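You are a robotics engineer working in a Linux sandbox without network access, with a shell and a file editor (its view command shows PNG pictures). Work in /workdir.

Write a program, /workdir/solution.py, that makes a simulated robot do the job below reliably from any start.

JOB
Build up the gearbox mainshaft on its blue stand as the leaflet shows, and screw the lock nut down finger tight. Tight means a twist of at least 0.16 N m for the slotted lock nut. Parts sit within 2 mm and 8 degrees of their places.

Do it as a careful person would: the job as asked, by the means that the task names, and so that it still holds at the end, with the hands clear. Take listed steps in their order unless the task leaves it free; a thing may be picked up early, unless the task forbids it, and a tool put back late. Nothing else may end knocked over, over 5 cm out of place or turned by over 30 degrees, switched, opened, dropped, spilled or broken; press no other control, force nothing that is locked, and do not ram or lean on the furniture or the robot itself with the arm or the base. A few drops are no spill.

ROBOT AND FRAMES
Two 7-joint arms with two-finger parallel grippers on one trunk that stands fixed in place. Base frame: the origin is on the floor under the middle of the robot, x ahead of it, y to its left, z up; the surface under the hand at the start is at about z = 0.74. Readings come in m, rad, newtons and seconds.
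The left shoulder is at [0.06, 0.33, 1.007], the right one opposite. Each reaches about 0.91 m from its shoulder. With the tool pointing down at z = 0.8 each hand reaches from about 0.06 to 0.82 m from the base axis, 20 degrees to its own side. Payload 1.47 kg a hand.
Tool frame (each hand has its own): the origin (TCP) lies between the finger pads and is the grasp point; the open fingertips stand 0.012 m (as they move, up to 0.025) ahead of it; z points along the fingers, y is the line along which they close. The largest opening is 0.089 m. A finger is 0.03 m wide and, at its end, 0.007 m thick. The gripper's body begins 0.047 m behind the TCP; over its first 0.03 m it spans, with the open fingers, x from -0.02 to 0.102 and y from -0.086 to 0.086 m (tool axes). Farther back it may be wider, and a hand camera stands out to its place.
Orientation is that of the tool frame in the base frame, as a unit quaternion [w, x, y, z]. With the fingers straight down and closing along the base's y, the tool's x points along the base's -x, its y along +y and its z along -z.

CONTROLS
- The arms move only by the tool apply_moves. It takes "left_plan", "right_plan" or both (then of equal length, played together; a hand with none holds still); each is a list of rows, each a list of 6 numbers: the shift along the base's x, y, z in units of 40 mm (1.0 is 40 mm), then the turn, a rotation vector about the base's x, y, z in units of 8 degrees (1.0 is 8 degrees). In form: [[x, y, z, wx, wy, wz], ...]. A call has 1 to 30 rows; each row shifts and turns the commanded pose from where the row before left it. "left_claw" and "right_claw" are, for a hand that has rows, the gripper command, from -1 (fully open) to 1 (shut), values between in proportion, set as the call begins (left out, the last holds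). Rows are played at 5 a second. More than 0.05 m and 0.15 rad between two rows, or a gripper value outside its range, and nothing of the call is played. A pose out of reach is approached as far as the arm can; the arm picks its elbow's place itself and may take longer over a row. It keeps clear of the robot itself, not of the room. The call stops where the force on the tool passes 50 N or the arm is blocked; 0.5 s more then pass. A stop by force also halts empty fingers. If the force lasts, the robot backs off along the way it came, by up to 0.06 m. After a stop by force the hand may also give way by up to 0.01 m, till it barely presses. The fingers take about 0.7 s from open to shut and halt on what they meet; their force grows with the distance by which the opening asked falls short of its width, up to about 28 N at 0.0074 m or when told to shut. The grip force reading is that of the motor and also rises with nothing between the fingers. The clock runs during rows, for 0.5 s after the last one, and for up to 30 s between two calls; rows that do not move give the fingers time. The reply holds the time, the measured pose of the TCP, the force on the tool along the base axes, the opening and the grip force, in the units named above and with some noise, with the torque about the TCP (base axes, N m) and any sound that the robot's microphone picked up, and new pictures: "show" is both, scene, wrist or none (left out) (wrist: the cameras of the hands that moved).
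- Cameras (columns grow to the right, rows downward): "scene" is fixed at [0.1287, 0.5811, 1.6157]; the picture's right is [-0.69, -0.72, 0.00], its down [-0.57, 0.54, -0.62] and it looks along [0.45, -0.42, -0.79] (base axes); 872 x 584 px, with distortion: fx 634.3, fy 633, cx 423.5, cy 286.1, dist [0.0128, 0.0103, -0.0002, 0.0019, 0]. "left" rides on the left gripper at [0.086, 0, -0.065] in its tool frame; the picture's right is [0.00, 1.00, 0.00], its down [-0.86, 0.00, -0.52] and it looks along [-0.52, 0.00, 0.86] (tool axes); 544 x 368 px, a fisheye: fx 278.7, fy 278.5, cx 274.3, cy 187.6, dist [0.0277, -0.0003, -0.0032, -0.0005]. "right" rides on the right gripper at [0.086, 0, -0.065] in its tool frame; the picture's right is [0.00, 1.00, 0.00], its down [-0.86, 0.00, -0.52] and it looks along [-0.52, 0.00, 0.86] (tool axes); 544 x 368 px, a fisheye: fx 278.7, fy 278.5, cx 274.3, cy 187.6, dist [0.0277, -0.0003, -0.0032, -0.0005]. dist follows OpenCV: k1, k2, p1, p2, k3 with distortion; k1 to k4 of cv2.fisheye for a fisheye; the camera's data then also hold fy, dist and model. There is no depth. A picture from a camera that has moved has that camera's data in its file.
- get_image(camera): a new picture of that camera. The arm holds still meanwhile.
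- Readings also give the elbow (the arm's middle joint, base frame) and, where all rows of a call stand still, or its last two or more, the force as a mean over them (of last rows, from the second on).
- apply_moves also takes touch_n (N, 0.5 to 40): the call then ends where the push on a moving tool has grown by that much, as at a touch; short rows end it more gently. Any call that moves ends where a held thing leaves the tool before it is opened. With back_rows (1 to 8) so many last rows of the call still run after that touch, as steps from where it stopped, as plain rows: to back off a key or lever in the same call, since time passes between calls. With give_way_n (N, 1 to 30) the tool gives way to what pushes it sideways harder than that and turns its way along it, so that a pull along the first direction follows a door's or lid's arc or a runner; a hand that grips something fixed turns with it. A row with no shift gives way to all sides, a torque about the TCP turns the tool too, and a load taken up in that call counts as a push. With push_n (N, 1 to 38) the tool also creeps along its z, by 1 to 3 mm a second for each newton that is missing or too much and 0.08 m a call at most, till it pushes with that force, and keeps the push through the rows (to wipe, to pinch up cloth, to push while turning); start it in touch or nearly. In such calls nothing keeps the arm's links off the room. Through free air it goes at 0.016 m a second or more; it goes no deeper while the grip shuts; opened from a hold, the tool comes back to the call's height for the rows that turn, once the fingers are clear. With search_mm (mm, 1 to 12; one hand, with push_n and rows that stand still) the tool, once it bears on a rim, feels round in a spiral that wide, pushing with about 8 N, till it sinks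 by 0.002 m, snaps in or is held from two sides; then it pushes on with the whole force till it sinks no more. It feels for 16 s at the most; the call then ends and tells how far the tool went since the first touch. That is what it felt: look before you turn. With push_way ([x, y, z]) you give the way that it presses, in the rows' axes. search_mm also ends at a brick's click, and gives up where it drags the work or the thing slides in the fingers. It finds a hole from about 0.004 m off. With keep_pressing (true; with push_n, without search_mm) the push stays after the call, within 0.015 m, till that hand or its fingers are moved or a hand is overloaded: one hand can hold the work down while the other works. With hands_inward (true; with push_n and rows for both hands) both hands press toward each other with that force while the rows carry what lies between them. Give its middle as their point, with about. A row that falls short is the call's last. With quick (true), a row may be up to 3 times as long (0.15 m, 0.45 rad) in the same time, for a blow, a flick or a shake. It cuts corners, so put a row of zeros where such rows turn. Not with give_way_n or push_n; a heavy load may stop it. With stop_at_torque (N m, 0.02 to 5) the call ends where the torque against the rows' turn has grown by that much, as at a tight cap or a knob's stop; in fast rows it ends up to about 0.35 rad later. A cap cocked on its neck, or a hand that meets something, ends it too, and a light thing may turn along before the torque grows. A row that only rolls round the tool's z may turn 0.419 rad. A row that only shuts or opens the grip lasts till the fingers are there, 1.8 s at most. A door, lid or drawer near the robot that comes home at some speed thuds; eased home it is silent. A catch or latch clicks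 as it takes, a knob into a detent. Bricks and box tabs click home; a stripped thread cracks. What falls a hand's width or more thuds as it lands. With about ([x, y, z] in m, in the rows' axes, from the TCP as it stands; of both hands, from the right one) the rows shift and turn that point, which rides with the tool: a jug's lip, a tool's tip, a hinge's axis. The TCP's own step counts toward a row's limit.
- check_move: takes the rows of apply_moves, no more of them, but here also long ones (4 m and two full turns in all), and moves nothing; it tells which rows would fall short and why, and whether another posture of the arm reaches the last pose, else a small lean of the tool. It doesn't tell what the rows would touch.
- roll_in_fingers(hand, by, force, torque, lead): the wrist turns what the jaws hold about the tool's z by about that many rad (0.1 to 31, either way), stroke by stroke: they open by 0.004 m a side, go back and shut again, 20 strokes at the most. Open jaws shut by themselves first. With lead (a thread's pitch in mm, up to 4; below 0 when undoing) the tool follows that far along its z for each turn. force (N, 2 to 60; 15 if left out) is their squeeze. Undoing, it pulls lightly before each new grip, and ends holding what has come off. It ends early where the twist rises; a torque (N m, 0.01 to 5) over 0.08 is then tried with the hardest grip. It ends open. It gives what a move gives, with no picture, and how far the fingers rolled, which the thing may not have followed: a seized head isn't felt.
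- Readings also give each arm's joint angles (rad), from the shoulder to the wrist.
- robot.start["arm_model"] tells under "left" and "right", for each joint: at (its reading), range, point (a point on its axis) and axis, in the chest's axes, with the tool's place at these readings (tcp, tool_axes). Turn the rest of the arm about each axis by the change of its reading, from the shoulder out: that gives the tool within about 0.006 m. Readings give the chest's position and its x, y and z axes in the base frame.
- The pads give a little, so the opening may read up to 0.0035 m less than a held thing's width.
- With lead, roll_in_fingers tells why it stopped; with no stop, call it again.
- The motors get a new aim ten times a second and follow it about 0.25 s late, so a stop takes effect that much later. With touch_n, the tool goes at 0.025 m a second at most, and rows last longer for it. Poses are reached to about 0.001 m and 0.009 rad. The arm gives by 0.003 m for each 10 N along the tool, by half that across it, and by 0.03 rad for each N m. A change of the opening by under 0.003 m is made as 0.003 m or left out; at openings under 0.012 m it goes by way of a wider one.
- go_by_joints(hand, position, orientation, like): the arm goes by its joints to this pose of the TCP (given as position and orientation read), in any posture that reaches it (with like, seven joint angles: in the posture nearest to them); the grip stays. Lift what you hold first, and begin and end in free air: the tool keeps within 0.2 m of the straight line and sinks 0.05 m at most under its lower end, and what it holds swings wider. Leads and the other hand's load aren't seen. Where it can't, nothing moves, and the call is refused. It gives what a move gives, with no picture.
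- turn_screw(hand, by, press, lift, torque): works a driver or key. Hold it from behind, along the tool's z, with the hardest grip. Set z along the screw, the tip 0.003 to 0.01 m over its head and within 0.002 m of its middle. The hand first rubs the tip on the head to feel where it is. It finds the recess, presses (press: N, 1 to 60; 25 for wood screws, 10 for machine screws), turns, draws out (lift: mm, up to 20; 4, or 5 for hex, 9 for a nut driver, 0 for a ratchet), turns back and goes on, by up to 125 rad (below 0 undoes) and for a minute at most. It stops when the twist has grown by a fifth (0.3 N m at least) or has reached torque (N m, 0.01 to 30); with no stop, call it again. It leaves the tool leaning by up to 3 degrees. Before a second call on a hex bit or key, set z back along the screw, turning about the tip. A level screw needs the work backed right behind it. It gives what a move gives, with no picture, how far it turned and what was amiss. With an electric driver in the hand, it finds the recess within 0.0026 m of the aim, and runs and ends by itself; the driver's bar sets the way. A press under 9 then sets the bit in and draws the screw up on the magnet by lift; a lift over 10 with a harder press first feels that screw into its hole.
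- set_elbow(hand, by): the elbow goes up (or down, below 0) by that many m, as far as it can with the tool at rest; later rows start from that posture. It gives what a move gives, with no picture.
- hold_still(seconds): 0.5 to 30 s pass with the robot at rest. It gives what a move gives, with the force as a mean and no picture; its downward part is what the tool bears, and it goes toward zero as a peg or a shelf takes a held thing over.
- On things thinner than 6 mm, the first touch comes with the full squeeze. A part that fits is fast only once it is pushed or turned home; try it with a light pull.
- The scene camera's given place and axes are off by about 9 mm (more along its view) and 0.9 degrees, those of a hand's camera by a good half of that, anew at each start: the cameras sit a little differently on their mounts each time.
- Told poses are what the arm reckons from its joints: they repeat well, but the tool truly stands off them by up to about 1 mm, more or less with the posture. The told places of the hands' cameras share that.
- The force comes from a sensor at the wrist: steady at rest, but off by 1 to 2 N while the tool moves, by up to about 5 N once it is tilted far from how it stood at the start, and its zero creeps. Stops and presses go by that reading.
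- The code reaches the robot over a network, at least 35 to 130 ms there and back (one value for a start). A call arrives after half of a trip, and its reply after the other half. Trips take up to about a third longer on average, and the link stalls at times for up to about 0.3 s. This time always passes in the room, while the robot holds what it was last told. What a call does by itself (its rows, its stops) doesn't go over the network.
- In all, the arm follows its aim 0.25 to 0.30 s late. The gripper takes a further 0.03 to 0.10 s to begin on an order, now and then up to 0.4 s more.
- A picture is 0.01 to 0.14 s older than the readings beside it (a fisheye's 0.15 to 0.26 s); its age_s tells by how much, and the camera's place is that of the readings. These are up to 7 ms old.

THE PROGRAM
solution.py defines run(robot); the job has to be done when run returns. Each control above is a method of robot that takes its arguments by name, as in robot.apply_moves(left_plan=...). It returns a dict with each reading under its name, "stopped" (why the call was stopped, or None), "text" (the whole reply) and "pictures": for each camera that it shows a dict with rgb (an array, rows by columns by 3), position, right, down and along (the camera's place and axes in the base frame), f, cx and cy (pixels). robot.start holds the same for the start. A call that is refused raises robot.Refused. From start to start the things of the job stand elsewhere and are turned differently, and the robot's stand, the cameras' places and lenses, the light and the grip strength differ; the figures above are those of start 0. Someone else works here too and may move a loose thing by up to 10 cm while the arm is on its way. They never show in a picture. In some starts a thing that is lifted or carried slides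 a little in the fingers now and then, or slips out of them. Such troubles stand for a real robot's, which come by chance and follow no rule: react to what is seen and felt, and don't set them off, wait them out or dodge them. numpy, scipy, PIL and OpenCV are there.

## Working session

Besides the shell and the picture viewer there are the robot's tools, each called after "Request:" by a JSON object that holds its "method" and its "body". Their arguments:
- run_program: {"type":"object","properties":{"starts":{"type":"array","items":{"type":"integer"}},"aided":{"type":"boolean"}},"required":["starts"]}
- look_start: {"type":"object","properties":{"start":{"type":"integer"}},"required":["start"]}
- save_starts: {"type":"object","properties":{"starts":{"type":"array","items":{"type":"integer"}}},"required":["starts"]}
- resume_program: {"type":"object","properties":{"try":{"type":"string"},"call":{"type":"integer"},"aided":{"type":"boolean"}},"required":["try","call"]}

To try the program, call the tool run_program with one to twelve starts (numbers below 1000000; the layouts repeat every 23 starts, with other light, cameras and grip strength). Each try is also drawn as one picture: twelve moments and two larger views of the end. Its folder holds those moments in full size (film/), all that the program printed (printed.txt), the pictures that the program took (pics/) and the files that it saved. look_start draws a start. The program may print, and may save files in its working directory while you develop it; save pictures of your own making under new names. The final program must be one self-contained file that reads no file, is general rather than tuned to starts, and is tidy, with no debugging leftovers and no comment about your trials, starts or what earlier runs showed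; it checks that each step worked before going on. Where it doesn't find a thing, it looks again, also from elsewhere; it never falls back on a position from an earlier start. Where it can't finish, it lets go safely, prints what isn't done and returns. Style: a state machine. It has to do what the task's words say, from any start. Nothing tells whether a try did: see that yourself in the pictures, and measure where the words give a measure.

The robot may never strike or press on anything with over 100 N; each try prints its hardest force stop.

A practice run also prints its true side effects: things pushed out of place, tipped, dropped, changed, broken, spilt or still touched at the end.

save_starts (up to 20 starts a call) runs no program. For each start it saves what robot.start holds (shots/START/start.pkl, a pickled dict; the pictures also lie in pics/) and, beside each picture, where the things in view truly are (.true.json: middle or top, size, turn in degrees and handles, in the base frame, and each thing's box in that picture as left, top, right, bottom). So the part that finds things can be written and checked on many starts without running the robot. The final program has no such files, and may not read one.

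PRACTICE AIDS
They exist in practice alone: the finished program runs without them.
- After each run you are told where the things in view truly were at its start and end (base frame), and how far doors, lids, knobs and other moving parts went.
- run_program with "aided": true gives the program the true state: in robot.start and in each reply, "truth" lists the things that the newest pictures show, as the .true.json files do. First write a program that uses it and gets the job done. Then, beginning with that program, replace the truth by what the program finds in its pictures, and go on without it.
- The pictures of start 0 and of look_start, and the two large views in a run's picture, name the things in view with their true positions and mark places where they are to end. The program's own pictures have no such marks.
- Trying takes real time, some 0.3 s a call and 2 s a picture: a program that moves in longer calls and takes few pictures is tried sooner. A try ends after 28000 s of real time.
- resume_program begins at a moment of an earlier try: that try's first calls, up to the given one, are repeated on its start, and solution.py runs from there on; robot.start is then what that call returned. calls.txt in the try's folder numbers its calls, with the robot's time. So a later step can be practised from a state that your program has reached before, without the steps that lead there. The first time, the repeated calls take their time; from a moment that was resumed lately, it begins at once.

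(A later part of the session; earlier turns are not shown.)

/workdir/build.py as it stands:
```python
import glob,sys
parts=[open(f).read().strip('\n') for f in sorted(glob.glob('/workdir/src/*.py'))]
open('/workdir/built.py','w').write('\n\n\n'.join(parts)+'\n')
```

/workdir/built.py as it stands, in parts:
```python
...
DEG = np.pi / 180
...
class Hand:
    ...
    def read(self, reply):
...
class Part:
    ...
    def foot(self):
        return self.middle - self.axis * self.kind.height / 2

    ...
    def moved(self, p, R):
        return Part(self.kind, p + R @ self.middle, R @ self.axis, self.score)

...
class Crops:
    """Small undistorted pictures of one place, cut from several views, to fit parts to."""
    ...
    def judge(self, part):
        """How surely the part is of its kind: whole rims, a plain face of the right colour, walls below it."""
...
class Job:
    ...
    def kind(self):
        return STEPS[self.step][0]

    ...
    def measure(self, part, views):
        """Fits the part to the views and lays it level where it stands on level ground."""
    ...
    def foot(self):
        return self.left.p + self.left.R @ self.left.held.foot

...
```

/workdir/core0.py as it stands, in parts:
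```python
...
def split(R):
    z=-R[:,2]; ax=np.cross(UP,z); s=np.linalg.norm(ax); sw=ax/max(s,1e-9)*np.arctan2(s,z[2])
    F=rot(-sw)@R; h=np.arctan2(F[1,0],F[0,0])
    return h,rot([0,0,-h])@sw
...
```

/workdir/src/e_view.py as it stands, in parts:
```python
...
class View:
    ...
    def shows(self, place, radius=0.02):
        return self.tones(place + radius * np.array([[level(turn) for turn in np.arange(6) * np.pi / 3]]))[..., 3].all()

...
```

```bash
cd /workdir; cat src/h_grasp.py src/i_job.py
```

```text
HOVER = 0.055
LEANS = {50 * DEG: 0.0, 58 * DEG: 0.1, 68 * DEG: 0.5, 35 * DEG: 0.5, 18 * DEG: 0.9, 0.0: 0.8}


def pad_point(lean, width):
    """The point of the tool, level with the lowest edge of its leaning pads, that goes on a part's axis."""
    ahead = np.clip(3 * MM * (1 / np.tan(lean + 1e-3) - np.tan(lean)), -1.5 * MM, 15 * MM)
    return np.array([ahead * np.cos(lean) - 0.015, 0, fingertip(width) + ahead * np.sin(lean)])


def room_for_shaft(point, up):
    """How far the shaft may reach past a point of the tool before it meets the palm or the camera."""
    along = (GRIPPER_BODY - point) @ up
    in_way = np.linalg.norm(GRIPPER_BODY - point - along[:, None] * up, axis=1) < 0.0115
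    return along[in_way].min(initial=1.0) - 3 * MM


def upright(held, heading, foot):
    """The pose of the tool that stands the held part upright with its foot at this place."""
    R = aim(heading, 0) @ tilt_to(-held.axis).T
    return foot - R @ held.foot, R


@dataclass
class Grasp:
    p: np.ndarray
    R: np.ndarray
    opening: float
    held: Part      # the part as it will sit in the fingers
    cost: float

    @property
    def away(self):
        """The way up along the pads."""
        return unit(UP - self.R[:, 1] * self.R[2, 1])


def holds(kind):
    """Ways to hold a part: lean, height of the pads' lowest edge over its foot, slack of the fingers, cost."""
    if kind.thin:
        ways = [(lean, -3 * MM, cost) for lean, cost in LEANS.items()] + [(0.0, 0.5 * MM, 2.0)]
    else:
        ways = [(lean, kind.belt[0] + rise, cost + 100 * rise) for lean, cost in LEANS.items()
                for rise in (3 * MM, 6 * MM, 10 * MM) if kind.belt[0] + rise < kind.belt[1] - 4.5 * MM]
    return [(lean, rise, slack, cost + extra) for lean, rise, cost in ways
            for slack, extra in ((16 * MM, 0), (8 * MM, 0.5))]


def plan_grasp(hand, part, room, fits_shaft):
    """The best grasp that the hand can reach, or None. Grasps that also suit the shaft come first."""
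    kind, options = part.kind, []
    axes = [part.axis, -part.axis] if part.tilt > 60 * DEG else [part.axis]
    for axis, (lean, rise, slack, cost) in product(axes, holds(kind)):
        headings = np.arctan2(axis[1], axis[0]) + np.arange(36) * 10 * DEG
        R = tilt_to(axis) @ np.array([aim(heading, 0) for heading in headings]) @ aim(0, 0).T @ aim(0, lean)
        up = R[0].T @ axis
        held = Part(kind, pad_point(lean, kind.diameter) + up * (kind.height / 2 - rise), up)
        p = part.middle - R @ held.middle
        opening = min(kind.diameter + slack, WIDEST)
        points = placed(np.vstack([gripper_points(opening), *finger_points(kind.diameter)]), p, R)
        free = np.flatnonzero((points[..., 2].min(1) > BENCH + min(MM, abs(rise) / 2)) & (TRUNK.beside(points).min(1) > 0.03))
        free = free[room.clearance(points[free], 0.004).min(1) > min(2 * MM, abs(rise) / 2)]
        tight = 1 - room.clearance(points[free] + 0.004 * UP, 0.012).min(1) / 0.012
        cost += 0 if fits_shaft(held) else 5
        options += [Grasp(p[i], R[i], opening, held, cost + 2 * squeeze ** 2) for i, squeeze in zip(free, tight)]
    options.sort(key=lambda grasp: grasp.cost)
    best = None
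    for first in range(0, len(options), 120):
        some = options[first:first + 120]
        if best and best.cost < some[0].cost:
            break
        p, R = np.array([grasp.p for grasp in some]), np.array([grasp.R for grasp in some])
        q, strain = hand.arm.postures(p, R)
        above, reached = hand.arm.solve(p + HOVER * np.array([grasp.away for grasp in some]), R, q, 14)
        gap = np.minimum(hand.arm_gaps(q, room), hand.arm_gaps(above, room))
        extra = strain + 0.1 * abs(q - hand.q).max(1) + 20 * np.maximum(0.025 - gap, 0)
        for i in np.flatnonzero(reached & np.isfinite(strain) & (gap > 0.004)):
            some[i].cost += extra[i]
            best = some[i] if best is None or some[i].cost < best.cost else best
    return best
# Camera x and y, heading and lean of the hand for each picture of the survey.
SURVEY = [(0.56, 0.3, 120, 20), (0.48, 0.5, 90, 20), (0.66, 0.5, 90, 20), (0.66, 0.24, 40, 45), (0.78, 0.3, 0, 10),
          (0.48, 0.3, 0, 10), (0.4, 0.14, -90, 25), (0.62, 0.12, -80, 45), (0.72, 0.04, 0, 20), (0.74, -0.1, -45, 30),
          (0.64, -0.2, -90, 30), (0.48, -0.2, -90, 10), (0.48, 0.0, -150, 30)]
RESTS = {"left": (np.array([0.36, 0.40, 1.10]), aim(0, 0)), "right": (np.array([0.25, -0.48, 1.12]), aim(-60 * DEG, 0))}
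SHAFT_HEIGHT = 0.1765
NUT_PITCH = 1.5
NUT_TORQUE = 0.25
PROBE_LEAN = 64 * DEG
TWIST = 64 * DEG
ATTEMPTS = 7


class Job:
    """The state machine. Each state is a method that returns the next state, or None at the end."""

    def __init__(self, robot):
        self.left, self.right = Hand(robot, "left"), Hand(robot, "right")
        self.hand = self.left
        self.bench = self.tip = self.heading = self.part = self.views = None
        self.feel_error = None      # by how much a felt height reads too high
        self.step = self.attempts = self.surveys = 0
        self.threaded = False       # the present part is, or may be, on the shaft
        self.mistakes, self.pegs = [], {}

    def run(self):
        state = self.survey
        while state:
            try:
                state = state()
            except Trouble as trouble:
                print(f"{self.kind.name}: {trouble}")
                self.attempts += 1
                state = self.recover if self.attempts < ATTEMPTS else self.give_up

    @property
    def kind(self):
        return STEPS[self.step][0]

    @property
    def seat(self):
        return BENCH + STEPS[self.step][1]

    @property
    def stack_top(self):
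        return BENCH + max([STEPS[0][1]] + [seat + kind.height for kind, seat in STEPS[:self.step]])

    def on_axis(self, height):
        return np.array([*self.tip[:2], height])

    def room(self, without=None, stack=True):
        if self.bench is None:
            return UNEXPLORED
        middle = self.bench.plate.middle if self.tip is None else self.tip
        prisms = [self.bench.plate, Prism(middle, BENCH + 0.042, 0.03), *self.bench.boards, *self.bench.clutter]
        prisms += [part.prism() for part in self.bench.parts if part is not without]
        if stack:
            prisms += [Prism(middle, BENCH + SHAFT_HEIGHT + 0.007, 0.017)]
            prisms += [Prism(middle, BENCH + seat + kind.height, kind.diameter / 2) for kind, seat in STEPS[:self.step + 1]]
        return Room(prisms, self.bench.tall)

    def rest(self, hand):
        hand.travel(*RESTS[hand.side], self.room())

    # Looking

    def survey(self):
        """Photographs the bench, calibrates the camera and finds all that is still to be fitted."""
        self.rest(self.right)
        self.left.grip(WIDEST)
        shift = 0.03 * min(self.surveys, 1) * level(2.4 * self.surveys)
        self.surveys += 1
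        views, room = [], self.room()
        for x, y, heading, lean in SURVEY:
            R = aim(heading * DEG, lean * DEG)
            places = np.array([x, y, 1.08]) - R @ LENS + np.array([shift, 0 * shift])
            q, strain = self.left.arm.postures(places, np.array([R, R]))
            usable = np.isfinite(strain) & (self.left.gaps(q, room) > 0)
            if usable.any():
                self.left.travel(places[usable.argmax()], R, room)
                views.append(self.left.look())
        if self.left.mount is None:
            self.left.mount = calibrate(views)
            for view in views:
                view.remount(self.left.mount)
        self.bench = Bench(views, [kind for kind, _ in STEPS[self.step:]], self.mistakes)
        self.views = views
        return self.gauge_shaft if self.feel_error is None else self.locate

    def gauge_shaft(self):
        """Measures the tip as the camera will see it while threading, and feels the height of the collar."""
        tip = Part(SHAFT_TIP, np.array([*self.bench.plate.middle, BENCH + SHAFT_HEIGHT - SHAFT_TIP.height / 2]), UP)
        views = [view for view in self.views if view.shows(tip.middle)]
        tip = Crops(views, tip.middle).fit(tip, 0.003, 1e-4)
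        self.tip = np.array([*tip.middle[:2], BENCH + SHAFT_HEIGHT])
        self.heading = self.choose_heading()
        R = aim(self.heading, 50 * DEG)
        offset = 0.012 * UP - R @ pad_point(50 * DEG, 0.04)
        self.left.travel(self.tip + offset + 0.02 * UP, R, self.room())
        for _ in range(2):
            self.left.settle(self.tip + offset, R)
            tip = Part(SHAFT_TIP, self.tip - UP * SHAFT_TIP.height / 2, UP)
            tip = Crops([self.left.look()], tip.middle).fit(tip, (0.001, 0.001, 1e-5), 1e-4)
            self.tip[:2] = tip.middle[:2]
        error = self.feel_top(0.030, self.seat, self.tip[2]) - self.seat
        if abs(error) > 4 * MM:
            raise Trouble("the shaft's collar is not where it was expected")
        self.feel_error = error
        self.withdraw()
        return self.locate

    def choose_heading(self):
        """A heading at the shaft from which the hand reaches every seat and can twist a part by one spline."""
        room = self.room(stack=False)
        for heading in np.array([-100, -90, -80, -110, 10, 0, 20]) * DEG:
            poses = [(aim(heading + twist, lean), height) for twist, height in ((0, 0.2), (0, 0.05), (TWIST, 0.08))
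                     for lean in (50 * DEG, 68 * DEG)]
            p = np.array([self.on_axis(BENCH + height) - R @ pad_point(50 * DEG, 0.04) for R, height in poses])
            q, strain = self.left.arm.postures(p, np.array([R for R, _ in poses]))
            if np.isfinite(strain).all() and self.left.arm_gaps(q, room).min() > 0.005:
                return heading
        raise Trouble("the hand cannot work at the shaft")

    def close_looks(self, place):
        """Two pictures of a place from different sides, past the shaft and the tall things."""
        ways = np.array([UP * np.cos(slant) + level(turn) * np.sin(slant)
                         for slant in (0.52, 0.75) for turn in np.arange(12) * 30 * DEG])
        room = self.room()
        open_sight = room.clearance(place + np.linspace(0.04, 0.2, 17)[:, None, None] * ways).min(0) > 0.012
        steep, views = ways[:, 2] > 0.8, []
        self.left.grip(WIDEST)
        for _ in range(2):
            fresh = open_sight & (angle_between(ways, views[0].p - place) > 0.7 if views else True)
            for distance, usable in (0.19, steep), (0.26, steep), (0.24, ~steep), (0.33, True):
                view = self.left.view_from(place, ways[fresh & usable], distance, room)
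                if view:
                    views.append(view)
                    break
        return views

    def measure(self, part, views):
        """Fits the part to the views and lays it level where it stands on level ground."""
        crops = Crops(views, part.middle)
        found = max(crops.search(part.kind, part.middle), crops.fit(part, 0.001, 0.05, resting), key=lambda p: p.score)
        ground = self.bench.ground(found)
        lying = found.tilt > 60 * DEG
        axis = unit(found.axis * [1, 1, 0]) if lying else UP
        if ground and angle_between(found.axis, axis) < (25 if part.kind.thin else 10) * DEG:
            top = found.middle + (found.axis - axis) * part.kind.height / 2 * (not lying)
            flat = crops.fit(Part(part.kind, top, axis), 0.001, 1e-4)
            if abs(flat.low - ground) < 5 * MM:
                found = flat.moved(UP * (ground - flat.low), np.eye(3))
        if crops.judge(found) < -0.33:
            self.mistakes.append(part)
            raise Trouble("it is not where it was seen")
        self.bench.parts[self.bench.parts.index(part)] = self.part = found

    def locate(self):
        """Looks closely at the next part."""
        parts = [part for part in self.bench.parts if part.kind is self.kind]
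        if not parts:
            raise Trouble("it is not in sight")
        part = min(parts, key=lambda part: np.linalg.norm(part.middle - self.tip))
        views = self.close_looks(part.middle)
        if len(views) < 2:
            raise Trouble("the camera cannot get near it")
        self.measure(part, views)
        self.views = views
        return self.pick

    # Handling

    def fits_shaft(self, held):
        """Whether a part that is held like this can be lowered far enough before the shaft meets the hand."""
        return self.deepest(held) < self.seat + (0.018 if self.step < 3 else 0)

    def deepest(self, held):
        return self.tip[2] - room_for_shaft(held.foot, held.axis)

    def pick(self):
        """Takes the part; the right hand takes what the left cannot reach."""
        self.hand = self.left
        grasp = plan_grasp(self.left, self.part, self.room(self.part), self.fits_shaft)
        if grasp:
            self.hover(grasp)
            view = self.left.look()
            self.measure(self.part, self.views + [view])
            latest = Crops([view], self.part.middle)
            again = latest.fit(self.part, (0.003, 0.003, 0.001), 1e-4)
            if np.linalg.norm((again.middle - self.part.middle)[:2]) > 3 * MM or latest.judge(again) < -0.45:
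                raise Trouble("it has moved")
            grasp = plan_grasp(self.left, self.part, self.room(self.part), self.fits_shaft)
        if not grasp:
            grasp = plan_grasp(self.right, self.part, self.room(self.part), lambda held: True)
            if not grasp:
                raise Trouble("neither hand can reach it")
            self.hand = self.right
            self.rest(self.left)
        hand = self.hand
        self.hover(grasp)
        hand.settle(grasp.p + 0.03 * grasp.away, grasp.R)
        hand.slide(grasp.p, grasp.R, step=0.005, touch=5)
        if np.linalg.norm(hand.p - grasp.p) > 3.5 * MM:
            raise Trouble("the fingers met something on their way down")
        self.close_on(hand, Part(self.kind, self.part.middle, grasp.R @ grasp.held.axis))
        self.bench.parts.remove(self.part)
        if self.part.low > PEG_SEAT - MM:
            self.pegs[self.step] = self.part.foot
            self.bench.clutter.append(Prism(self.part.middle, BENCH + 0.024, self.kind.bore / 2 + 0.004))
        hand.slide(hand.p + HOVER * grasp.away, step=0.008)
        return self.thread if hand is self.left and self.fits_shaft(hand.held) else self.set_aside

    def hover(self, grasp):
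        self.hand.grip(grasp.opening)
        self.hand.travel(grasp.p + HOVER * grasp.away, grasp.R, self.room())

    @staticmethod
    def close_on(hand, part):
        """Shuts the fingers on the part, which centres it between them."""
        hand.grip(0)
        if not -4.5 * MM < hand.width - part.kind.diameter < 1.5 * MM:
            raise Trouble("the fingers did not close on it")
        held = part.moved(-hand.R.T @ hand.p, hand.R.T)
        hand.held = Part(part.kind, held.middle * [1, 0, 1], unit(held.axis * [1, 0, 1]))

    def free_place(self, hand):
        """A pose that stands the held part on its peg or on a free piece of the bench."""
        room = self.room()
        if self.kind.thin and self.step in self.pegs:
            places = [self.pegs[self.step]]
            room.prisms = [prism for prism in room.prisms if prism.radius == 0 or prism.beside(places[0]) > 0]
        else:
            places = box_points((0.34, 0.54), self.tip[1] + np.array([-0.3, 0.3]), (BENCH, BENCH), 0.02)
            cost = np.linalg.norm(places - [0.44, self.tip[1], BENCH], axis=1) - 6 * room.clearance(places, 0.08)
            places = places[np.argsort(cost)[:40]]
        for place in places:
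            p, R = map(np.array, zip(*(upright(hand.held, heading, place) for heading in np.arange(24) * 15 * DEG)))
            q, strain = hand.arm.postures(p, R)
            points = placed(hand.outline(hand.width + 0.016), p + 2 * MM * UP, R)
            free = (room.clearance(points).min(1) > MM) & (TRUNK.beside(points).min(1) > 0.03)
            cost = np.where(free & (hand.arm_gaps(q, room) > 0.01), strain + 0.2 * abs(q - hand.q).max(1), np.inf)
            if cost.min() < 2:
                return p[cost.argmin()], R[cost.argmin()]
        raise Trouble("there is no place to set it down")

    def set_aside(self):
        """Stands the part where the left hand can take it well."""
        hand, held = self.hand, self.hand.held
        p, R = self.free_place(hand)
        hand.travel(p + 0.045 * UP, R, self.room())
        hand.settle(p + 0.02 * UP, R)
        hand.slide(p - 4 * MM * UP, R, step=0.004, touch=4)
        hand.grip(hand.width + 0.016)
        self.bench.parts.append(held.moved(hand.p, hand.R))
        hand.slide(hand.p + HOVER * UP)
        if hand is self.right:
            self.rest(hand)
        self.attempts += 1
        return self.locate if self.attempts < ATTEMPTS else self.give_up

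    # Work at the shaft

    def look_in_hand(self):
        """Measures how the part sits in the fingers, in which it may have slid or swung."""
        hand = self.left
        view = hand.look()
        before, pads = hand.held.moved(hand.p, hand.R), hand.R[:, 1]

        def between_pads(kind, middles, axes):
            shift = (middles - before.middle) @ np.stack([pads, before.axis], 1) / [0.006, 0.025]
            return -(shift ** 2).sum(1) - ((axes @ pads) / 0.1) ** 2

        crops = Crops([view], before.middle)
        found = max((crops.fit(before, shift, 1e-4, between_pads) for shift in (0.001, 0.004)), key=lambda p: p.score)
        swung = max((crops.fit(found, shift, tilt, between_pads) for shift, tilt in ((0.001, 0.08), (0.003, 0.25))),
                    key=lambda p: p.score)
        found = swung if swung.score > found.score + 0.03 else found
        hand.held = found.moved(-hand.R.T @ hand.p, hand.R.T)

    @property
    def foot(self):
        return self.left.p + self.left.R @ self.left.held.foot

    def thread(self):
        """Brings the part over the tip, lowers it as far as it goes and lets go."""
        hand = self.left
        hand.travel(*upright(hand.held, self.heading, self.tip + 0.035 * UP), self.room())
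        self.threaded = True
        for _ in range(3):
            hand.settle(*upright(hand.held, self.heading, self.tip + 0.02 * UP))
            self.look_in_hand()
            if not self.fits_shaft(hand.held) and self.deepest(hand.held) > self.seat + 0.024:
                break
            hand.settle(*upright(hand.held, self.heading, self.tip + 0.006 * UP))
            self.work_down()
            if self.foot[2] < self.tip[2] - 4 * MM:
                hand.grip(hand.width + 0.016)
                return self.check
            hand.slide(hand.p + 0.01 * UP)
        self.threaded = False
        hand.slide(hand.p + 0.02 * UP)
        return self.set_aside

    def lower(self, goal):
        """Lowers the held part until it touches; tells whether it got down to the goal."""
        self.left.slide(self.left.p + UP * (goal - 2 * MM - self.foot[2]), step=0.005, touch=6)
        return self.foot[2] < goal + 2.5 * MM

    def work_down(self):
        """Lowers the held part towards its seat, past steps and into splines."""
        hand = self.left
        under_foot = self.foot[2] - placed(np.vstack(finger_points(hand.width)), hand.p, hand.R)[:, 2].min()
        goal = max(self.seat, self.deepest(hand.held) + 2 * MM, self.finger_stop() + under_foot)
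        if self.kind is LOCK_NUT:
            goal = self.tip[2] - 6.5 * MM
        for _ in range(3):
            if self.lower(goal):
                return
            if self.kind.splines and self.foot[2] < self.seat + 0.022:
                return self.twist_in(goal)
            height = self.foot[2]
            hand.play([[0.0] * 6] * 3, push_n=8, search_mm=3, push_way=[0, 0, -1])
            if self.foot[2] > height - 1.5 * MM:
                return

    def finger_stop(self):
        """The height at which fingers that hold the present part come down on the parts below."""
        wider = [seat + kind.belt[1] for kind, seat in STEPS[:self.step] if kind.diameter > self.kind.diameter - MM]
        return BENCH + max(wider, default=0)

    def twist_in(self, goal):
        """Turns the part a little at a time until its splines take."""
        hand, start = self.left, self.foot[2]
        if start < self.seat + 0.012:
            return
        for twist in np.arange(4 * DEG, TWIST + DEG, 4 * DEG):
            hand.slide(*upright(hand.held, self.heading + twist, self.on_axis(start + 1.5 * MM)))
            if self.lower(goal) or self.foot[2] < start - 4 * MM:
                return

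    def feel_top(self, opening, height, start):
        """Presses the fingertips down on both sides of the shaft from `start`; gives the height at which they stop."""
        hand = self.left
        R, corner = aim(self.heading, PROBE_LEAN), np.array([-0.015, 0, fingertip(opening)])
        hand.slide(hand.p + UP * max(0, start + 0.004 - placed(corner[None], hand.p, hand.R)[0, 2]), step=0.015)
        hand.settle(self.on_axis(start + 0.004) - R @ corner, R)
        hand.grip(opening)
        corner[2] = fingertip(hand.width)
        hand.slide(self.on_axis(height - 0.005) - R @ corner, R, step=0.005, touch=8)
        return (hand.p + hand.R @ corner)[2]

    def withdraw(self):
        hand = self.left
        hand.slide(hand.p + UP * max(0.01, self.tip[2] + 0.035 - placed(hand.outline(), hand.p, hand.R)[:, 2].min()))

    def excess(self, start):
        """By how much the top of the present part stands too high."""
        top = self.seat + self.kind.height
        return self.feel_top(max(self.kind.bore, 0.018) + 2.5 * MM, top, start) - self.feel_error - top

    def check(self):
        """Presses on the part and feels whether it sits at its height."""
        hand = self.left
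        start = min(hand.p[2] + self.kind.height - 0.008, self.tip[2] + self.kind.height)
        excess = self.excess(max(start, self.seat + self.kind.height + 0.004))
        print(f"{self.kind.name}: {excess / MM:+.1f} mm")
        if self.kind is LOCK_NUT and 8 * MM < excess < 13 * MM:
            self.withdraw()
            return self.tighten
        if excess < -2 * MM:
            self.threaded = False
            raise Trouble("it is not on the shaft")
        if excess > 1.6 * MM:
            self.part = Part(self.kind, self.on_axis(self.seat + excess + self.kind.height / 2), UP)
            self.attempts += 1
            return self.reseat if self.attempts < ATTEMPTS else self.give_up
        self.withdraw()
        self.step, self.attempts, self.threaded = self.step + 1, 0, False
        return self.locate

    def reseat(self):
        """Takes hold of a part that is stuck on the shaft, frees it and lowers it again."""
        hand, kind = self.left, self.kind
        rise = max(-3 * MM if kind.thin else kind.belt[0] + 3 * MM, self.finger_stop() + 1.5 * MM - self.part.foot[2])
        if rise > kind.belt[1] - 3 * MM:
            return self.check
        hand.slide(hand.p + 0.006 * UP)
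        hand.grip(kind.diameter + 0.012)
        R = aim(self.heading, 58 * DEG)
        p = self.part.foot + rise * UP - R @ pad_point(58 * DEG, kind.diameter)
        hand.settle(p + UP * (kind.height - rise + 0.006), R)
        hand.slide(p, R, step=0.005, touch=5)
        self.close_on(hand, self.part)
        hand.slide(hand.p + 0.003 * UP, step=0.002, touch=15)
        self.look_in_hand()
        hand.slide(*upright(hand.held, self.heading, self.on_axis(self.foot[2])), touch=10)
        self.work_down()
        hand.grip(hand.width + 0.016)
        return self.check

    def tighten(self):
        """Rolls the nut down with upright fingers until it is tight, and feels that it is on its seat."""
        hand, R = self.left, aim(self.heading, 0)
        foot = self.tip[2] - 6.5 * MM
        hand.grip(LOCK_NUT.diameter + 0.012)
        hand.travel(self.tip + 0.06 * UP, R, self.room())
        for _ in range(8):
            hand.settle(self.on_axis(max(foot, self.seat) + 4.5 * MM + fingertip(LOCK_NUT.diameter)), R)
            start = hand.p[2]
            hand.call("roll_in_fingers", hand="left", by=31, force=15, torque=NUT_TORQUE, lead=NUT_PITCH)
            foot -= start - hand.p[2]
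            if hand.stopped:
                break
        tight = "torque" in (hand.stopped or "")
        self.withdraw()
        hand.travel(self.tip + 0.04 * UP, aim(self.heading, PROBE_LEAN), self.room())
        excess = self.excess(self.tip[2] + 0.008)
        print(f"{self.kind.name}: {excess / MM:+.1f} mm")
        self.withdraw()
        if not tight or abs(excess) > 2 * MM:
            raise Trouble("it is not tight on its seat")
        return self.finish

    # Ends and recovery

    def clear_off(self):
        """Lifts the working hand out of whatever it was doing."""
        hand = self.hand
        low = placed(hand.outline(), hand.p, hand.R)[:, 2].min()
        at_shaft = self.tip is not None and np.linalg.norm((hand.p - self.tip)[:2]) < 0.035
        if not hand.held or at_shaft and low < self.tip[2]:
            hand.grip(hand.width + 0.012)
        if at_shaft:
            self.withdraw()
        elif low < BENCH + 0.06:
            hand.slide(hand.p + UP * (BENCH + 0.06 - low), step=0.015)

    def recover(self):
        self.clear_off()
        if self.hand.held:
            self.threaded = False
            return self.set_aside
        if self.threaded:
            self.left.travel(self.tip + 0.05 * UP, aim(self.heading, PROBE_LEAN), self.room())
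            return self.check
        return self.survey

    def finish(self):
        self.rest(self.left)
        print("The mainshaft is built up and the lock nut is tight.")

    def give_up(self):
        """Lets go safely and tells what is left undone."""
        for action in self.clear_off, lambda: self.hand.held and self.set_aside(), lambda: self.rest(self.hand):
            try:
                action()
            except Trouble as trouble:
                print(f"While leaving: {trouble}")
        print("Not done:", ", ".join(kind.name for kind, _ in STEPS[self.step:]))


def run(robot):
    Job(robot).run()
```

```bash
cd /workdir; cat t17.py; cat data.py; cat t15.py; cat solution.py; cat mont.py tr.py; ls runs shots cache | head -120
```

```text
from data import *
class Rb:
    def __init__(s,st): s.start=st
for s in STARTS[int(sys.argv[1])::2]:
    st=pickle.load(open(f'shots/{s}/start.pkl','rb')); st.setdefault('stopped',None); J=Job(Rb(st)); J.bench=B=pickle.load(open(f'cache/bench{s}.pkl','rb')); d=load(s)
    for p in B.parts: p.kind=[k for k,_ in STEPS if k.name==p.kind.name][0]
    J.tip=np.array([*B.plate.middle,.9165]); out=[]; t0=time.process_time()
    try: J.heading=J.choose_heading()
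    except Trouble as e: print(e); J.heading=0
    for i in range(14):
        J.step=i; part=min([p for p in B.parts if p.kind is J.kind],key=lambda p:np.linalg.norm(p.middle-J.tip))
        c=part.middle; J.measure(part,sorted([v for v in d['survey'] if v.shows(c)],key=lambda v:np.linalg.norm(v.p-c))[:3]+min(d['parts'],key=lambda t:np.linalg.norm(t['centre']-c))['views']*(s>0)); part=J.part
        g=plan_grasp(J.left,part,J.room(part),J.fits_shaft); tag=''
        if not g: g=plan_grasp(J.right,part,J.room(part),lambda h:True); tag='R'
        if not g: out.append(f'NONE({i},{c.round(2)})')
        else:
            lean=np.arctan2(g.held.axis[0],-g.held.axis[2])/DEG
            if tag or g.cost>1.1: out.append(f'{tag}{i}:l{lean:.0f}c{g.cost:.1f}t{part.tilt/DEG:.0f}{c[:2].round(2)}')
        B.parts.remove(part)
    print(s,round(J.heading/DEG),round(time.process_time()-t0),*out)
from built import *
import glob,json,pickle,os,sys,time
from tr import truth
np.set_printoptions(precision=3,suppress=True,linewidth=170)
def pic(f):
    d=json.load(open(f[:-4]+'.json')); d['rgb']=cv2.imread(f)[...,::-1].copy(); return d
def rundir(s): return sorted(glob.glob(f'/workdir/runs/01[89]_start{s}')+glob.glob(f'/workdir/runs/020_start{s}'))[-1]
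NAMES=['washer','needle','gear','ring','hub','sleeve','spacer','bearing','nut']
def load(s):
    d=rundir(s); fs=sorted(glob.glob(d+'/pics/*left.png'))[1:]; log=json.load(open(d+'/log.json')); del fs[13]; assert len(fs)==len(log)
    cf=f'/workdir/cache/cal{s}.pkl'
    if not os.path.exists(cf):
        vs=[View(pic(f),np.zeros(6),WIDEST) for f,l in zip(fs,log) if l['tag']=='survey']
        t=time.process_time(); m,P=calibrate(vs); pickle.dump((m,P),open(cf,'wb'))
        m2,_=calibrate(vs[::2]); m3,_=calibrate(vs[1::2])
        print(s,len(P),round(time.process_time()-t,1),(m[:3]*1e3).round(1),(m[3:]/DEG).round(2),((m2-m3)[:3]*1e3).round(1),((m2-m3)[3:]/DEG).round(2))
    m,P=pickle.load(open(cf,'rb'))
    vs=[View(pic(f),m,WIDEST) for f in fs]
    for v,l,f in zip(vs,log,fs): v.tag=l['tag']; v.truth=l['truth']; v.file=f
    survey=[v for v in vs if v.tag=='survey']; T={}
    for v in survey:
        for t in v.truth:
            if 'size' in t: T[t['name']+str(np.round(t['centre'],2))]=t
    parts=[t for t in T.values() if any(n in t['name'] for n in NAMES)]
    for t in parts: t['views']=[v for v in vs if v.tag==t['name']+str(t['centre'])]
    return dict(survey=survey,parts=parts,others=[t for t in T.values() if 'views' not in t],P=P,mount=m)
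STARTS=[s for s in range(23) if s!=20]
def sheet(ims,cols,out='/workdir/v/m.jpg'):
    from mont import mont
    mont([np.ascontiguousarray(i[...,::-1]) for i in ims],cols,out)
def crop(v,c,size=.09,n=180,img=None):
    c=np.array(c); d=unit(c-v.p); r=unit(np.cross(d,UP)); dn=np.cross(d,r); t=(np.arange(n)+.5)/n*size-size/2
    uv=v.pixel(c+t[None,:,None]*r+t[:,None,None]*dn).astype(np.float32)
    im=cv2.remap(v.rgb if img is None else img,uv[...,0],uv[...,1],cv2.INTER_CUBIC)
    def to(P):
        q=np.array(P)-v.p; q=q*(np.linalg.norm(c-v.p)/(q@d))[...,None]; return np.stack([q@r,q@dn],-1)/size*n+n/2-.5
    return im,to
if __name__=='__main__':
    for s in STARTS[int(sys.argv[1])::2]: load(s)
from data import *
ALL=[k for k,_ in STEPS]; K={k.name:k for k in ALL}; J={}
for s in STARTS[int(sys.argv[1])::2]:
    d=load(s); t0=time.process_time(); B=Bench(d['survey'],ALL,[]); dt=time.process_time()-t0; pickle.dump(B,open(f'cache/bench{s}.pkl','wb'))
    bad=[]
    for p in B.parts:
        t=min((t for t in d['parts'] if t['name']==p.kind.name),key=lambda t:np.linalg.norm(p.middle-t['centre'])); e=(p.middle-t['centre'])*1e3
        J.setdefault(p.kind.name,[[],[],[]])[0].append(p.score)
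        if abs(e).max()>4 or abs(min(p.tilt/DEG,180-p.tilt/DEG)-t['tilt'])>9: bad.append((p.kind.name,e.round().tolist(),round(p.tilt/DEG),t['tilt']))
        if len(t['views'])==2 and not (s==0 and 'small needle' in t['name']):
            cr=Crops(t['views'],p.middle); J[p.kind.name][1].append(cr.judge(cr.search(p.kind,p.middle)))
            q=p.middle+[.05,.04,0]
            if all(np.linalg.norm(q-t2['centre'])>.04 for t2 in d['parts']): cr=Crops(t['views'],q); J[p.kind.name][2].append(cr.judge(cr.search(p.kind,q)))
    print(s,round(dt,1),len(B.parts),len(B.clutter),bad)
pickle.dump(J,open(f'cache/J{sys.argv[1]}.pkl','wb'))
import sys
sys.path.insert(0,'/workdir')
from col1 import *
import sys,cv2,numpy as np
def mont(ims,cols,out,scale=1):
    ims=[cv2.resize(i,None,fx=scale,fy=scale,interpolation=cv2.INTER_CUBIC if scale>1 else cv2.INTER_AREA) if scale!=1 else i for i in ims]
    h=max(i.shape[0] for i in ims); w=max(i.shape[1] for i in ims)
    ims=[np.pad(i,((0,h-i.shape[0]),(0,w-i.shape[1]),(0,0))) for i in ims]
    while len(ims)%cols: ims.append(np.zeros_like(ims[0]))
    cv2.imwrite(out,np.vstack([np.hstack(ims[i:i+cols]) for i in range(0,len(ims),cols)]),[1,93])
if __name__=='__main__':
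    ims=[]
    for f in sys.argv[3:]:
        i=cv2.imread(f)
        if 'scene' not in f and 'film' not in f: i=np.ascontiguousarray(i[::-1,::-1])
        cv2.putText(i,f.split('/')[-1][:-4],(30,20),0,.5,(0,0,255),1); ims.append(i)
    mont(ims,int(sys.argv[1]),'v/m.jpg',float(sys.argv[2]))
import json,glob,numpy as np
def truth(s):
    out=[]
    for c in ('scene','left','right'):
        for t in json.load(open(f'/workdir/shots/{s}/pics/000_{c}.true.json'))['things']:
            if 'size' in t and not any(o['name']==t['name'] and np.allclose(o['centre'],t['centre'],atol=.003) for o in out): out.append(t)
    return out
if __name__=='__main__':
    by={}
    for s in range(23):
        T=truth(s)
        print(s,len(T),end='; ')
        for t in T: by.setdefault(t['name'],[]).append(t['centre']+t['size']+[t['yaw'],t['tilt']]+t['foot_top_z'])
    print()
    np.set_printoptions(precision=3,suppress=True,linewidth=200)
    for n,a in by.items():
        a=np.array(a); print(n,len(a)); print(' ',a.min(0)); print(' ',a.max(0))
    for s in range(23):
        T=truth(s); P=np.array([t['centre'][:2] for t in T]); R=np.array([t['size'][0]/2 for t in T])
        D=np.linalg.norm(P[:,None]-P[None],axis=2)-R[:,None]-R[None]+np.eye(len(T))
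        print(s,round(D.min(),3),[ (t['centre'],t['yaw']) for t in T if 'bronze' in t['name']])
cache:
J0.pkl
J1.pkl
a
b
bench0.pkl
bench1.pkl
bench10.pkl
bench11.pkl
bench12.pkl
bench13.pkl
bench14.pkl
bench15.pkl
bench16.pkl
bench17.pkl
bench18.pkl
bench19.pkl
bench2.pkl
bench21.pkl
bench22.pkl
bench3.pkl
bench4.pkl
bench5.pkl
bench6.pkl
bench7.pkl
bench8.pkl
bench9.pkl
cal0.pkl
cal1.pkl
cal10.pkl
cal11.pkl
cal12.pkl
cal13.pkl
cal14.pkl
cal15.pkl
cal16.pkl
cal17.pkl
cal18.pkl
cal19.pkl
cal2.pkl
cal21.pkl
cal22.pkl
cal3.pkl
cal4.pkl
cal5.pkl
cal6.pkl
cal7.pkl
cal8.pkl
cal9.pkl
cand0.pkl
cand1.pkl
cand10.pkl
cand11.pkl
cand12.pkl
cand13.pkl
cand14.pkl
cand15.pkl
cand16.pkl
cand17.pkl
cand18.pkl
cand19.pkl
cand2.pkl
cand21.pkl
cand22.pkl
cand3.pkl
cand4.pkl
cand5.pkl
cand6.pkl
cand7.pkl
cand8.pkl
cand9.pkl

runs:
003_start0
004_start0
005_start3
006_start0
006_start11
006_start20
007_start0
007_start11
008_start0
009_start0
010_start0
011_start0
012_start0
013_start0
014_start0
015_start0
016_start0
017_start0
017_start11
018_start0
018_start1
018_start10
018_start11
018_start2
018_start3
018_start4
018_start5
018_start6
018_start7
018_start8
018_start9
019_start12
019_start13
019_start14
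019_start15
019_start16
019_start17
019_start18
019_start19
019_start20
019_start21
019_start22

shots:
0
1
10
```

View /workdir/start0/pics/000_scene.png

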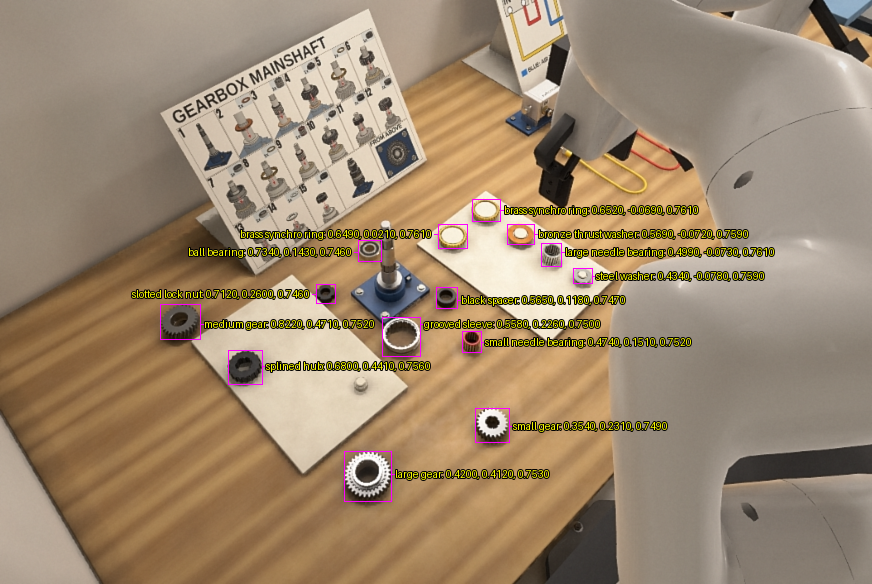

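```bash
cd /workdir; python3 - <<'E'
s=open('t17.py').read()
s=s.replace("""        c=part.middle; J.measure(part,sorted([v for v in d['survey'] if v.shows(c)],key=lambda v:np.linalg.norm(v.p-c))[:3]+min(d['parts'],key=lambda t:np.linalg.norm(t['centre']-c))['views']*(s>0)); part=J.part
""","""        c=part.middle; vs=min(d['parts'],key=lambda t:np.linalg.norm(t['centre']-c))['views']*(s>0)
        if len(vs)<2: vs=vs+sorted([v for v in d['survey'] if v.shows(c)],key=lambda v:np.linalg.norm(v.p-c))[:3]
        try: J.measure(part,vs); part=J.part
        except Trouble: out.append(f'LOST({i},{len(vs)})')
        j=Crops(vs,part.middle).judge(part)
        if j<-.15: out.append(f'j{i}={j:.2f}')
""")
open('t17.py','w').write(s)
E
python3 build.py; export OMP_NUM_THREADS=1; ulimit -v 2500000; (timeout 560 python3 t17.py 0 > o1.txt 2>&1 &  timeout 560 python3 t17.py 1 > o2.txt 2>&1; wait); cat o1.txt o2.txt
```

```text
0 -100 5 j0=-0.18
2 -100 5 j6=-0.15
4 -100 5
6 -100 5 1:l68c2.6t0[ 0.7  -0.28]
8 -100 5 j3=-0.28
10 -100 6 R9:l50c0.7t0[ 0.81 -0.16]
12 -100 5
14 -100 5 2:l50c1.3t0[0.76 0.1 ] 3:l50c1.2t6[ 0.74 -0.03]
16 -100 6 R1:l50c0.5t0[ 0.84 -0.12]
18 -100 5 3:l50c1.4t7[0.75 0.09]
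21 -100 5 5:l18c8.3t12[0.7  0.06]
1 -100 4 7:l68c1.5t0[0.75 0.11]
3 -100 5 j0=-0.29 j3=-0.18 5:l50c1.3t0[0.73 0.2 ] j12=-0.20
5 -100 5 7:l58c1.5t0[0.73 0.03] 9:l58c1.4t0[0.61 0.  ] R11:l50c0.5t0[ 0.75 -0.27]
7 -100 5 j3=-0.19
9 -100 5 4:l-0c7.9t6[0.71 0.16]
11 -100 5 LOST(1,2) j1=-0.37 NONE(1,[0.56 0.06 0.76]) 2:l58c1.6t0[0.75 0.06]
13 -100 5 j2=-0.20 j7=-0.16 NONE(7,[0.71 0.25 0.75])
15 -100 5 LOST(5,2) j5=-0.21 9:l50c1.2t21[0.59 0.14]
17 -100 5 8:l50c1.1t0[0.76 0.17]
19 -100 5
22 -100 5 8:l50c1.7t0[0.73 0.18]
```

```bash
cd /workdir; cat > dev.py <<'E'
"""Development wrapper: logs calls and compares estimates with the truth (aided runs only)."""
import sys, time, json, pickle, functools, traceback
import built
from built import *
np.set_printoptions(precision=4, suppress=True, linewidth=200)
LOG = open('log.txt', 'w', buffering=1)
def log(*a): print(*a, file=LOG)
class Spy:
    def __init__(s, robot):
        s.r, s.start, s.Refused, s.n, s.truth, s.t, s.np, s.pics = robot, robot.start, robot.Refused, 0, [], 0, 0, []
    def __getattr__(s, name):
        f = getattr(s.r, name)
        def g(**k):
            s.n += 1
            try: r = f(**k)
            except s.Refused as e:
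                log(f'  #{s.n} {name} REFUSED {e}'); raise
            if name == 'get_image':
                s.truth = r.get('truth') or []; s.np += 1
                log(f'  #{s.n} image {k["camera"]} (pic {s.np})'); return r
            s.t = r['t']; side = k.get('hand') or ('right' if 'right_plan' in k else 'left')
            a = {x: y for x, y in k.items() if not x.endswith('_plan') and x not in ('hand', 'like', 'orientation', 'position')}
            pl = k.get(side + '_plan')
            if pl is not None: a['d'] = (np.sum(pl, 0) * [40, 40, 40, 8, 8, 8]).round(1).tolist(); a['n'] = len(pl)
            extra = [f'{x}={r[x]}' for x in r if not x.startswith(('left_', 'right_', 'chest')) and x not in ('t', 'text', 'pictures', 'truth', 'stopped')]
            log(f'  #{s.n} t={s.t:.1f} {side[0]} {name[:6]} {a} -> p={np.array(r[side+"_position"])} w={r[side+"_width"]:.4f} F={np.array(r[side+"_contact_force"])}', r['stopped'] or '', *extra)
            return r
        return g
def true_of(spy, name, near):
    c = [t for t in spy.truth if t['name'] == name and 'centre' in t]
    return min(c, key=lambda t: np.linalg.norm(near - t['centre'])) if c else None
def cmp(spy, part):
    t = true_of(spy, part.kind.name, part.middle)
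    s = f'{part.kind.name} at {part.middle} tilt {part.tilt/DEG:.1f} score {part.score:.2f}'
    return s + (f' | err {((part.middle-t["centre"])*1e3).round(1)} true tilt {t["tilt"]} yaw {t["yaw"]}' if t else ' | no truth')
def instrument(spy):
    def wrap(cls, name, after=None, before=None):
        if not hasattr(cls, name): return
        f = getattr(cls, name)
        @functools.wraps(f)
        def g(self, *a, **k):
            if before: before(self, *a)
            try: r = f(self, *a, **k)
            except Trouble as e:
                log(f'!! {name}: {e}'); raise
            if after: after(self, r, *a)
            return r
        setattr(cls, name, g)
    for n in STATES:
        wrap(Job, n, before=lambda j, n=n: log(f'== {n} step {j.step} {j.kind.name} attempts {j.attempts} t={spy.t:.0f} cpu={time.process_time():.0f} real={time.time()-T0:.0f}'))
    wrap(Job, 'measure', lambda j, r, *a: log('   measure', cmp(spy, j.part)))
    wrap(Job, 'look_in_hand', lambda j, r: log('   in hand', cmp(spy, j.left.held.moved(j.left.p, j.left.R)), 'held', j.left.held.middle, j.left.held.axis), lambda j: log('   before ', j.left.held.middle, j.left.held.axis))
    wrap(Job, 'gauge_shaft', lambda j, r: log('   tip', j.tip, 'heading', j.heading / DEG, 'feel', j.feel_error, [t for t in spy.truth if 'shaft' in t['name']][:1]))
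    wrap(Job, 'work_down', lambda j, r, *a: log('   foot over seat', round((j.foot[2] - j.seat) * 1e3, 1)))
    wrap(Job, 'survey', lambda j, r: [log('   found', p.kind.name, p.middle, round(p.tilt / DEG), round(p.score, 2)) for p in j.bench.parts])
    pg = built.plan_grasp
    def plan(*a, **k):
        g = pg(*a, **k)
        log('   grasp', a[0].side, g and f'lean {np.arctan2(g.held.axis[0],-g.held.axis[2])/DEG:.0f} open {g.opening:.3f} cost {g.cost:.2f} p {g.p} y {g.R[:,1].round(2)}'); return g
    built.plan_grasp = plan
STATES = [n for n in 'survey gauge_shaft locate pick set_aside thread check reseat tighten recover finish give_up'.split()]
T0 = time.time()
def run(robot):
    spy = Spy(robot); instrument(spy)
    try: built.run(spy)
    except Exception:
        log(traceback.format_exc()); raise
    log(f'END t={spy.t:.0f} cpu={time.process_time():.0f} real={time.time()-T0:.0f}')
E
cat > solution.py <<'E'
import sys
sys.path.insert(0,'/workdir')
from dev import run
E
```

```text
(no output)
```

Request:
{"method": "run_program", "body": {"starts": [0,1], "aided": true}}

```text
start 0: the program ran to its end; ended at 1207 s after 870 calls; force stops 0; side effects: none; picture: runs/020_start0/film.png
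truly, at the start (base frame, m): bronze thrust washer middle [0.569, -0.072, 0.759], turned -88.0 degrees; large needle bearing middle [0.499, -0.073, 0.761], turned 48.0 degrees; large gear middle [0.42, 0.412, 0.753], turned 16.0 degrees; brass synchro ring middle [0.649, 0.021, 0.761], turned -88.0 degrees; splined hub middle [0.68, 0.441, 0.756], turned 151.0 degrees; grooved sleeve middle [0.558, 0.226, 0.75], turned 153.0 degrees; brass synchro ring middle [0.652, -0.069, 0.761], turned -88.0 degrees; small needle bearing middle [0.474, 0.151, 0.752], turned 167.0 degrees; medium gear middle [0.822, 0.471, 0.752], turned 168.0 degrees; black spacer middle [0.565, 0.118, 0.747], turned 68.0 degrees; small gear middle [0.354, 0.231, 0.749], turned 14.0 degrees; ball bearing middle [0.734, 0.143, 0.746], turned -108.0 degrees; steel washer middle [0.434, -0.078, 0.759], turned -88.0 degrees; slotted lock nut middle [0.712, 0.26, 0.746], turned 101.0 degrees
truly, at the end (base frame, m): large gear middle [0.641, 0.177, 0.8], turned 22.0 degrees; grooved sleeve middle [0.64, 0.177, 0.821], turned 111.0 degrees; brass synchro ring middle [0.64, 0.177, 0.832], turned -134.0 degrees; medium gear middle [0.64, 0.177, 0.841], turned 107.0 degrees; black spacer middle [0.64, 0.177, 0.86], turned -86.0 degrees; small gear middle [0.64, 0.177, 0.877], turned 119.0 degrees; ball bearing middle [0.64, 0.177, 0.911], turned 91.0 degrees; steel washer middle [0.434, -0.078, 0.759], turned -88.0 degrees; slotted lock nut middle [0.712, 0.26, 0.746], turned 101.0 degrees; parts board middle [0.635, 0.377, 0.751], turned -90.0 degrees
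bronze thrust washer: -0.2 mm
large needle bearing: -0.6 mm
large gear: -0.3 mm
brass synchro ring: -0.5 mm
splined hub: -0.1 mm
grooved sleeve: -0.7 mm
brass synchro ring: -0.3 mm
small needle bearing: -0.6 mm
medium gear: -0.3 mm
black spacer: -0.1 mm
small gear: -0.0 mm
ball bearing: +24.9 mm
ball bearing: +22.5 mm
ball bearing: +22.6 mm
ball bearing: +21.3 mm
ball bearing: +19.6 mm
ball bearing: +19.1 mm
Not done: ball bearing, steel washer, slotted lock nut

start 1: the program ran to its end; ended at 953 s after 686 calls; force stops 0; side effects: none; picture: runs/020_start1/film.png
truly, at the start (base frame, m): bronze thrust washer middle [0.609, -0.153, 0.759], turned -99.0 degrees; large needle bearing middle [0.582, 0.005, 0.757], turned 49.0 degrees; large gear middle [0.56, 0.412, 0.761], turned -24.0 degrees; brass synchro ring middle [0.706, -0.078, 0.761], turned -99.0 degrees; splined hub middle [0.526, 0.162, 0.748], turned -155.0 degrees; grooved sleeve middle [0.466, 0.313, 0.758], turned 26.0 degrees; brass synchro ring middle [0.691, -0.167, 0.761], turned -99.0 degrees; small needle bearing middle [0.752, 0.109, 0.752], turned -143.0 degrees; medium gear middle [0.588, 0.282, 0.76], turned 49.0 degrees; black spacer middle [0.711, 0.048, 0.747], turned -92.0 degrees; small gear middle [0.859, 0.371, 0.749], turned -23.0 degrees; ball bearing middle [0.545, 0.074, 0.746], turned -122.0 degrees; steel washer middle [0.476, -0.131, 0.759], turned -99.0 degrees; slotted lock nut middle [0.624, 0.193, 0.751], turned 17.0 degrees
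truly, at the end (base frame, m): large gear middle [0.64, 0.127, 0.8], turned -19.0 degrees; brass synchro ring middle [0.64, 0.127, 0.81], turned 136.0 degrees; splined hub middle [0.64, 0.127, 0.821], turned -121.0 degrees; grooved sleeve middle [0.632, 0.128, 0.833], turned 80.0 degrees; brass synchro ring middle [0.691, -0.167, 0.761], turned -99.0 degrees; small needle bearing middle [0.752, 0.109, 0.752], turned -143.0 degrees; medium gear middle [0.588, 0.282, 0.76], turned 49.0 degrees; black spacer middle [0.711, 0.048, 0.747], turned -92.0 degrees; small gear middle [0.859, 0.371, 0.749], turned -23.0 degrees; ball bearing middle [0.545, 0.074, 0.746], turned -122.0 degrees; steel washer middle [0.476, -0.131, 0.759], turned -99.0 degrees; slotted lock nut middle [0.624, 0.193, 0.751], turned 17.0 degrees; parts board middle [0.611, 0.345, 0.751], turned -84.0 degrees
bronze thrust washer: +0.0 mm
large needle bearing: -0.6 mm
large gear: -0.2 mm
brass synchro ring: -0.5 mm
splined hub: +64.5 mm
splined hub: the fingers did not close on it
splined hub: -0.2 mm
grooved sleeve: -2.4 mm
grooved sleeve: it is not on the shaft
grooved sleeve: the camera cannot get near it
grooved sleeve: it is not where it was seen
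grooved sleeve: it is not where it was seen
grooved sleeve: the camera cannot get near it
grooved sleeve: it is not where it was seen
grooved sleeve: it is not where it was seen
Not done: grooved sleeve, brass synchro ring, small needle bearing, medium gear, black spacer, small gear, ball bearing, steel washer, slotted lock nut
```

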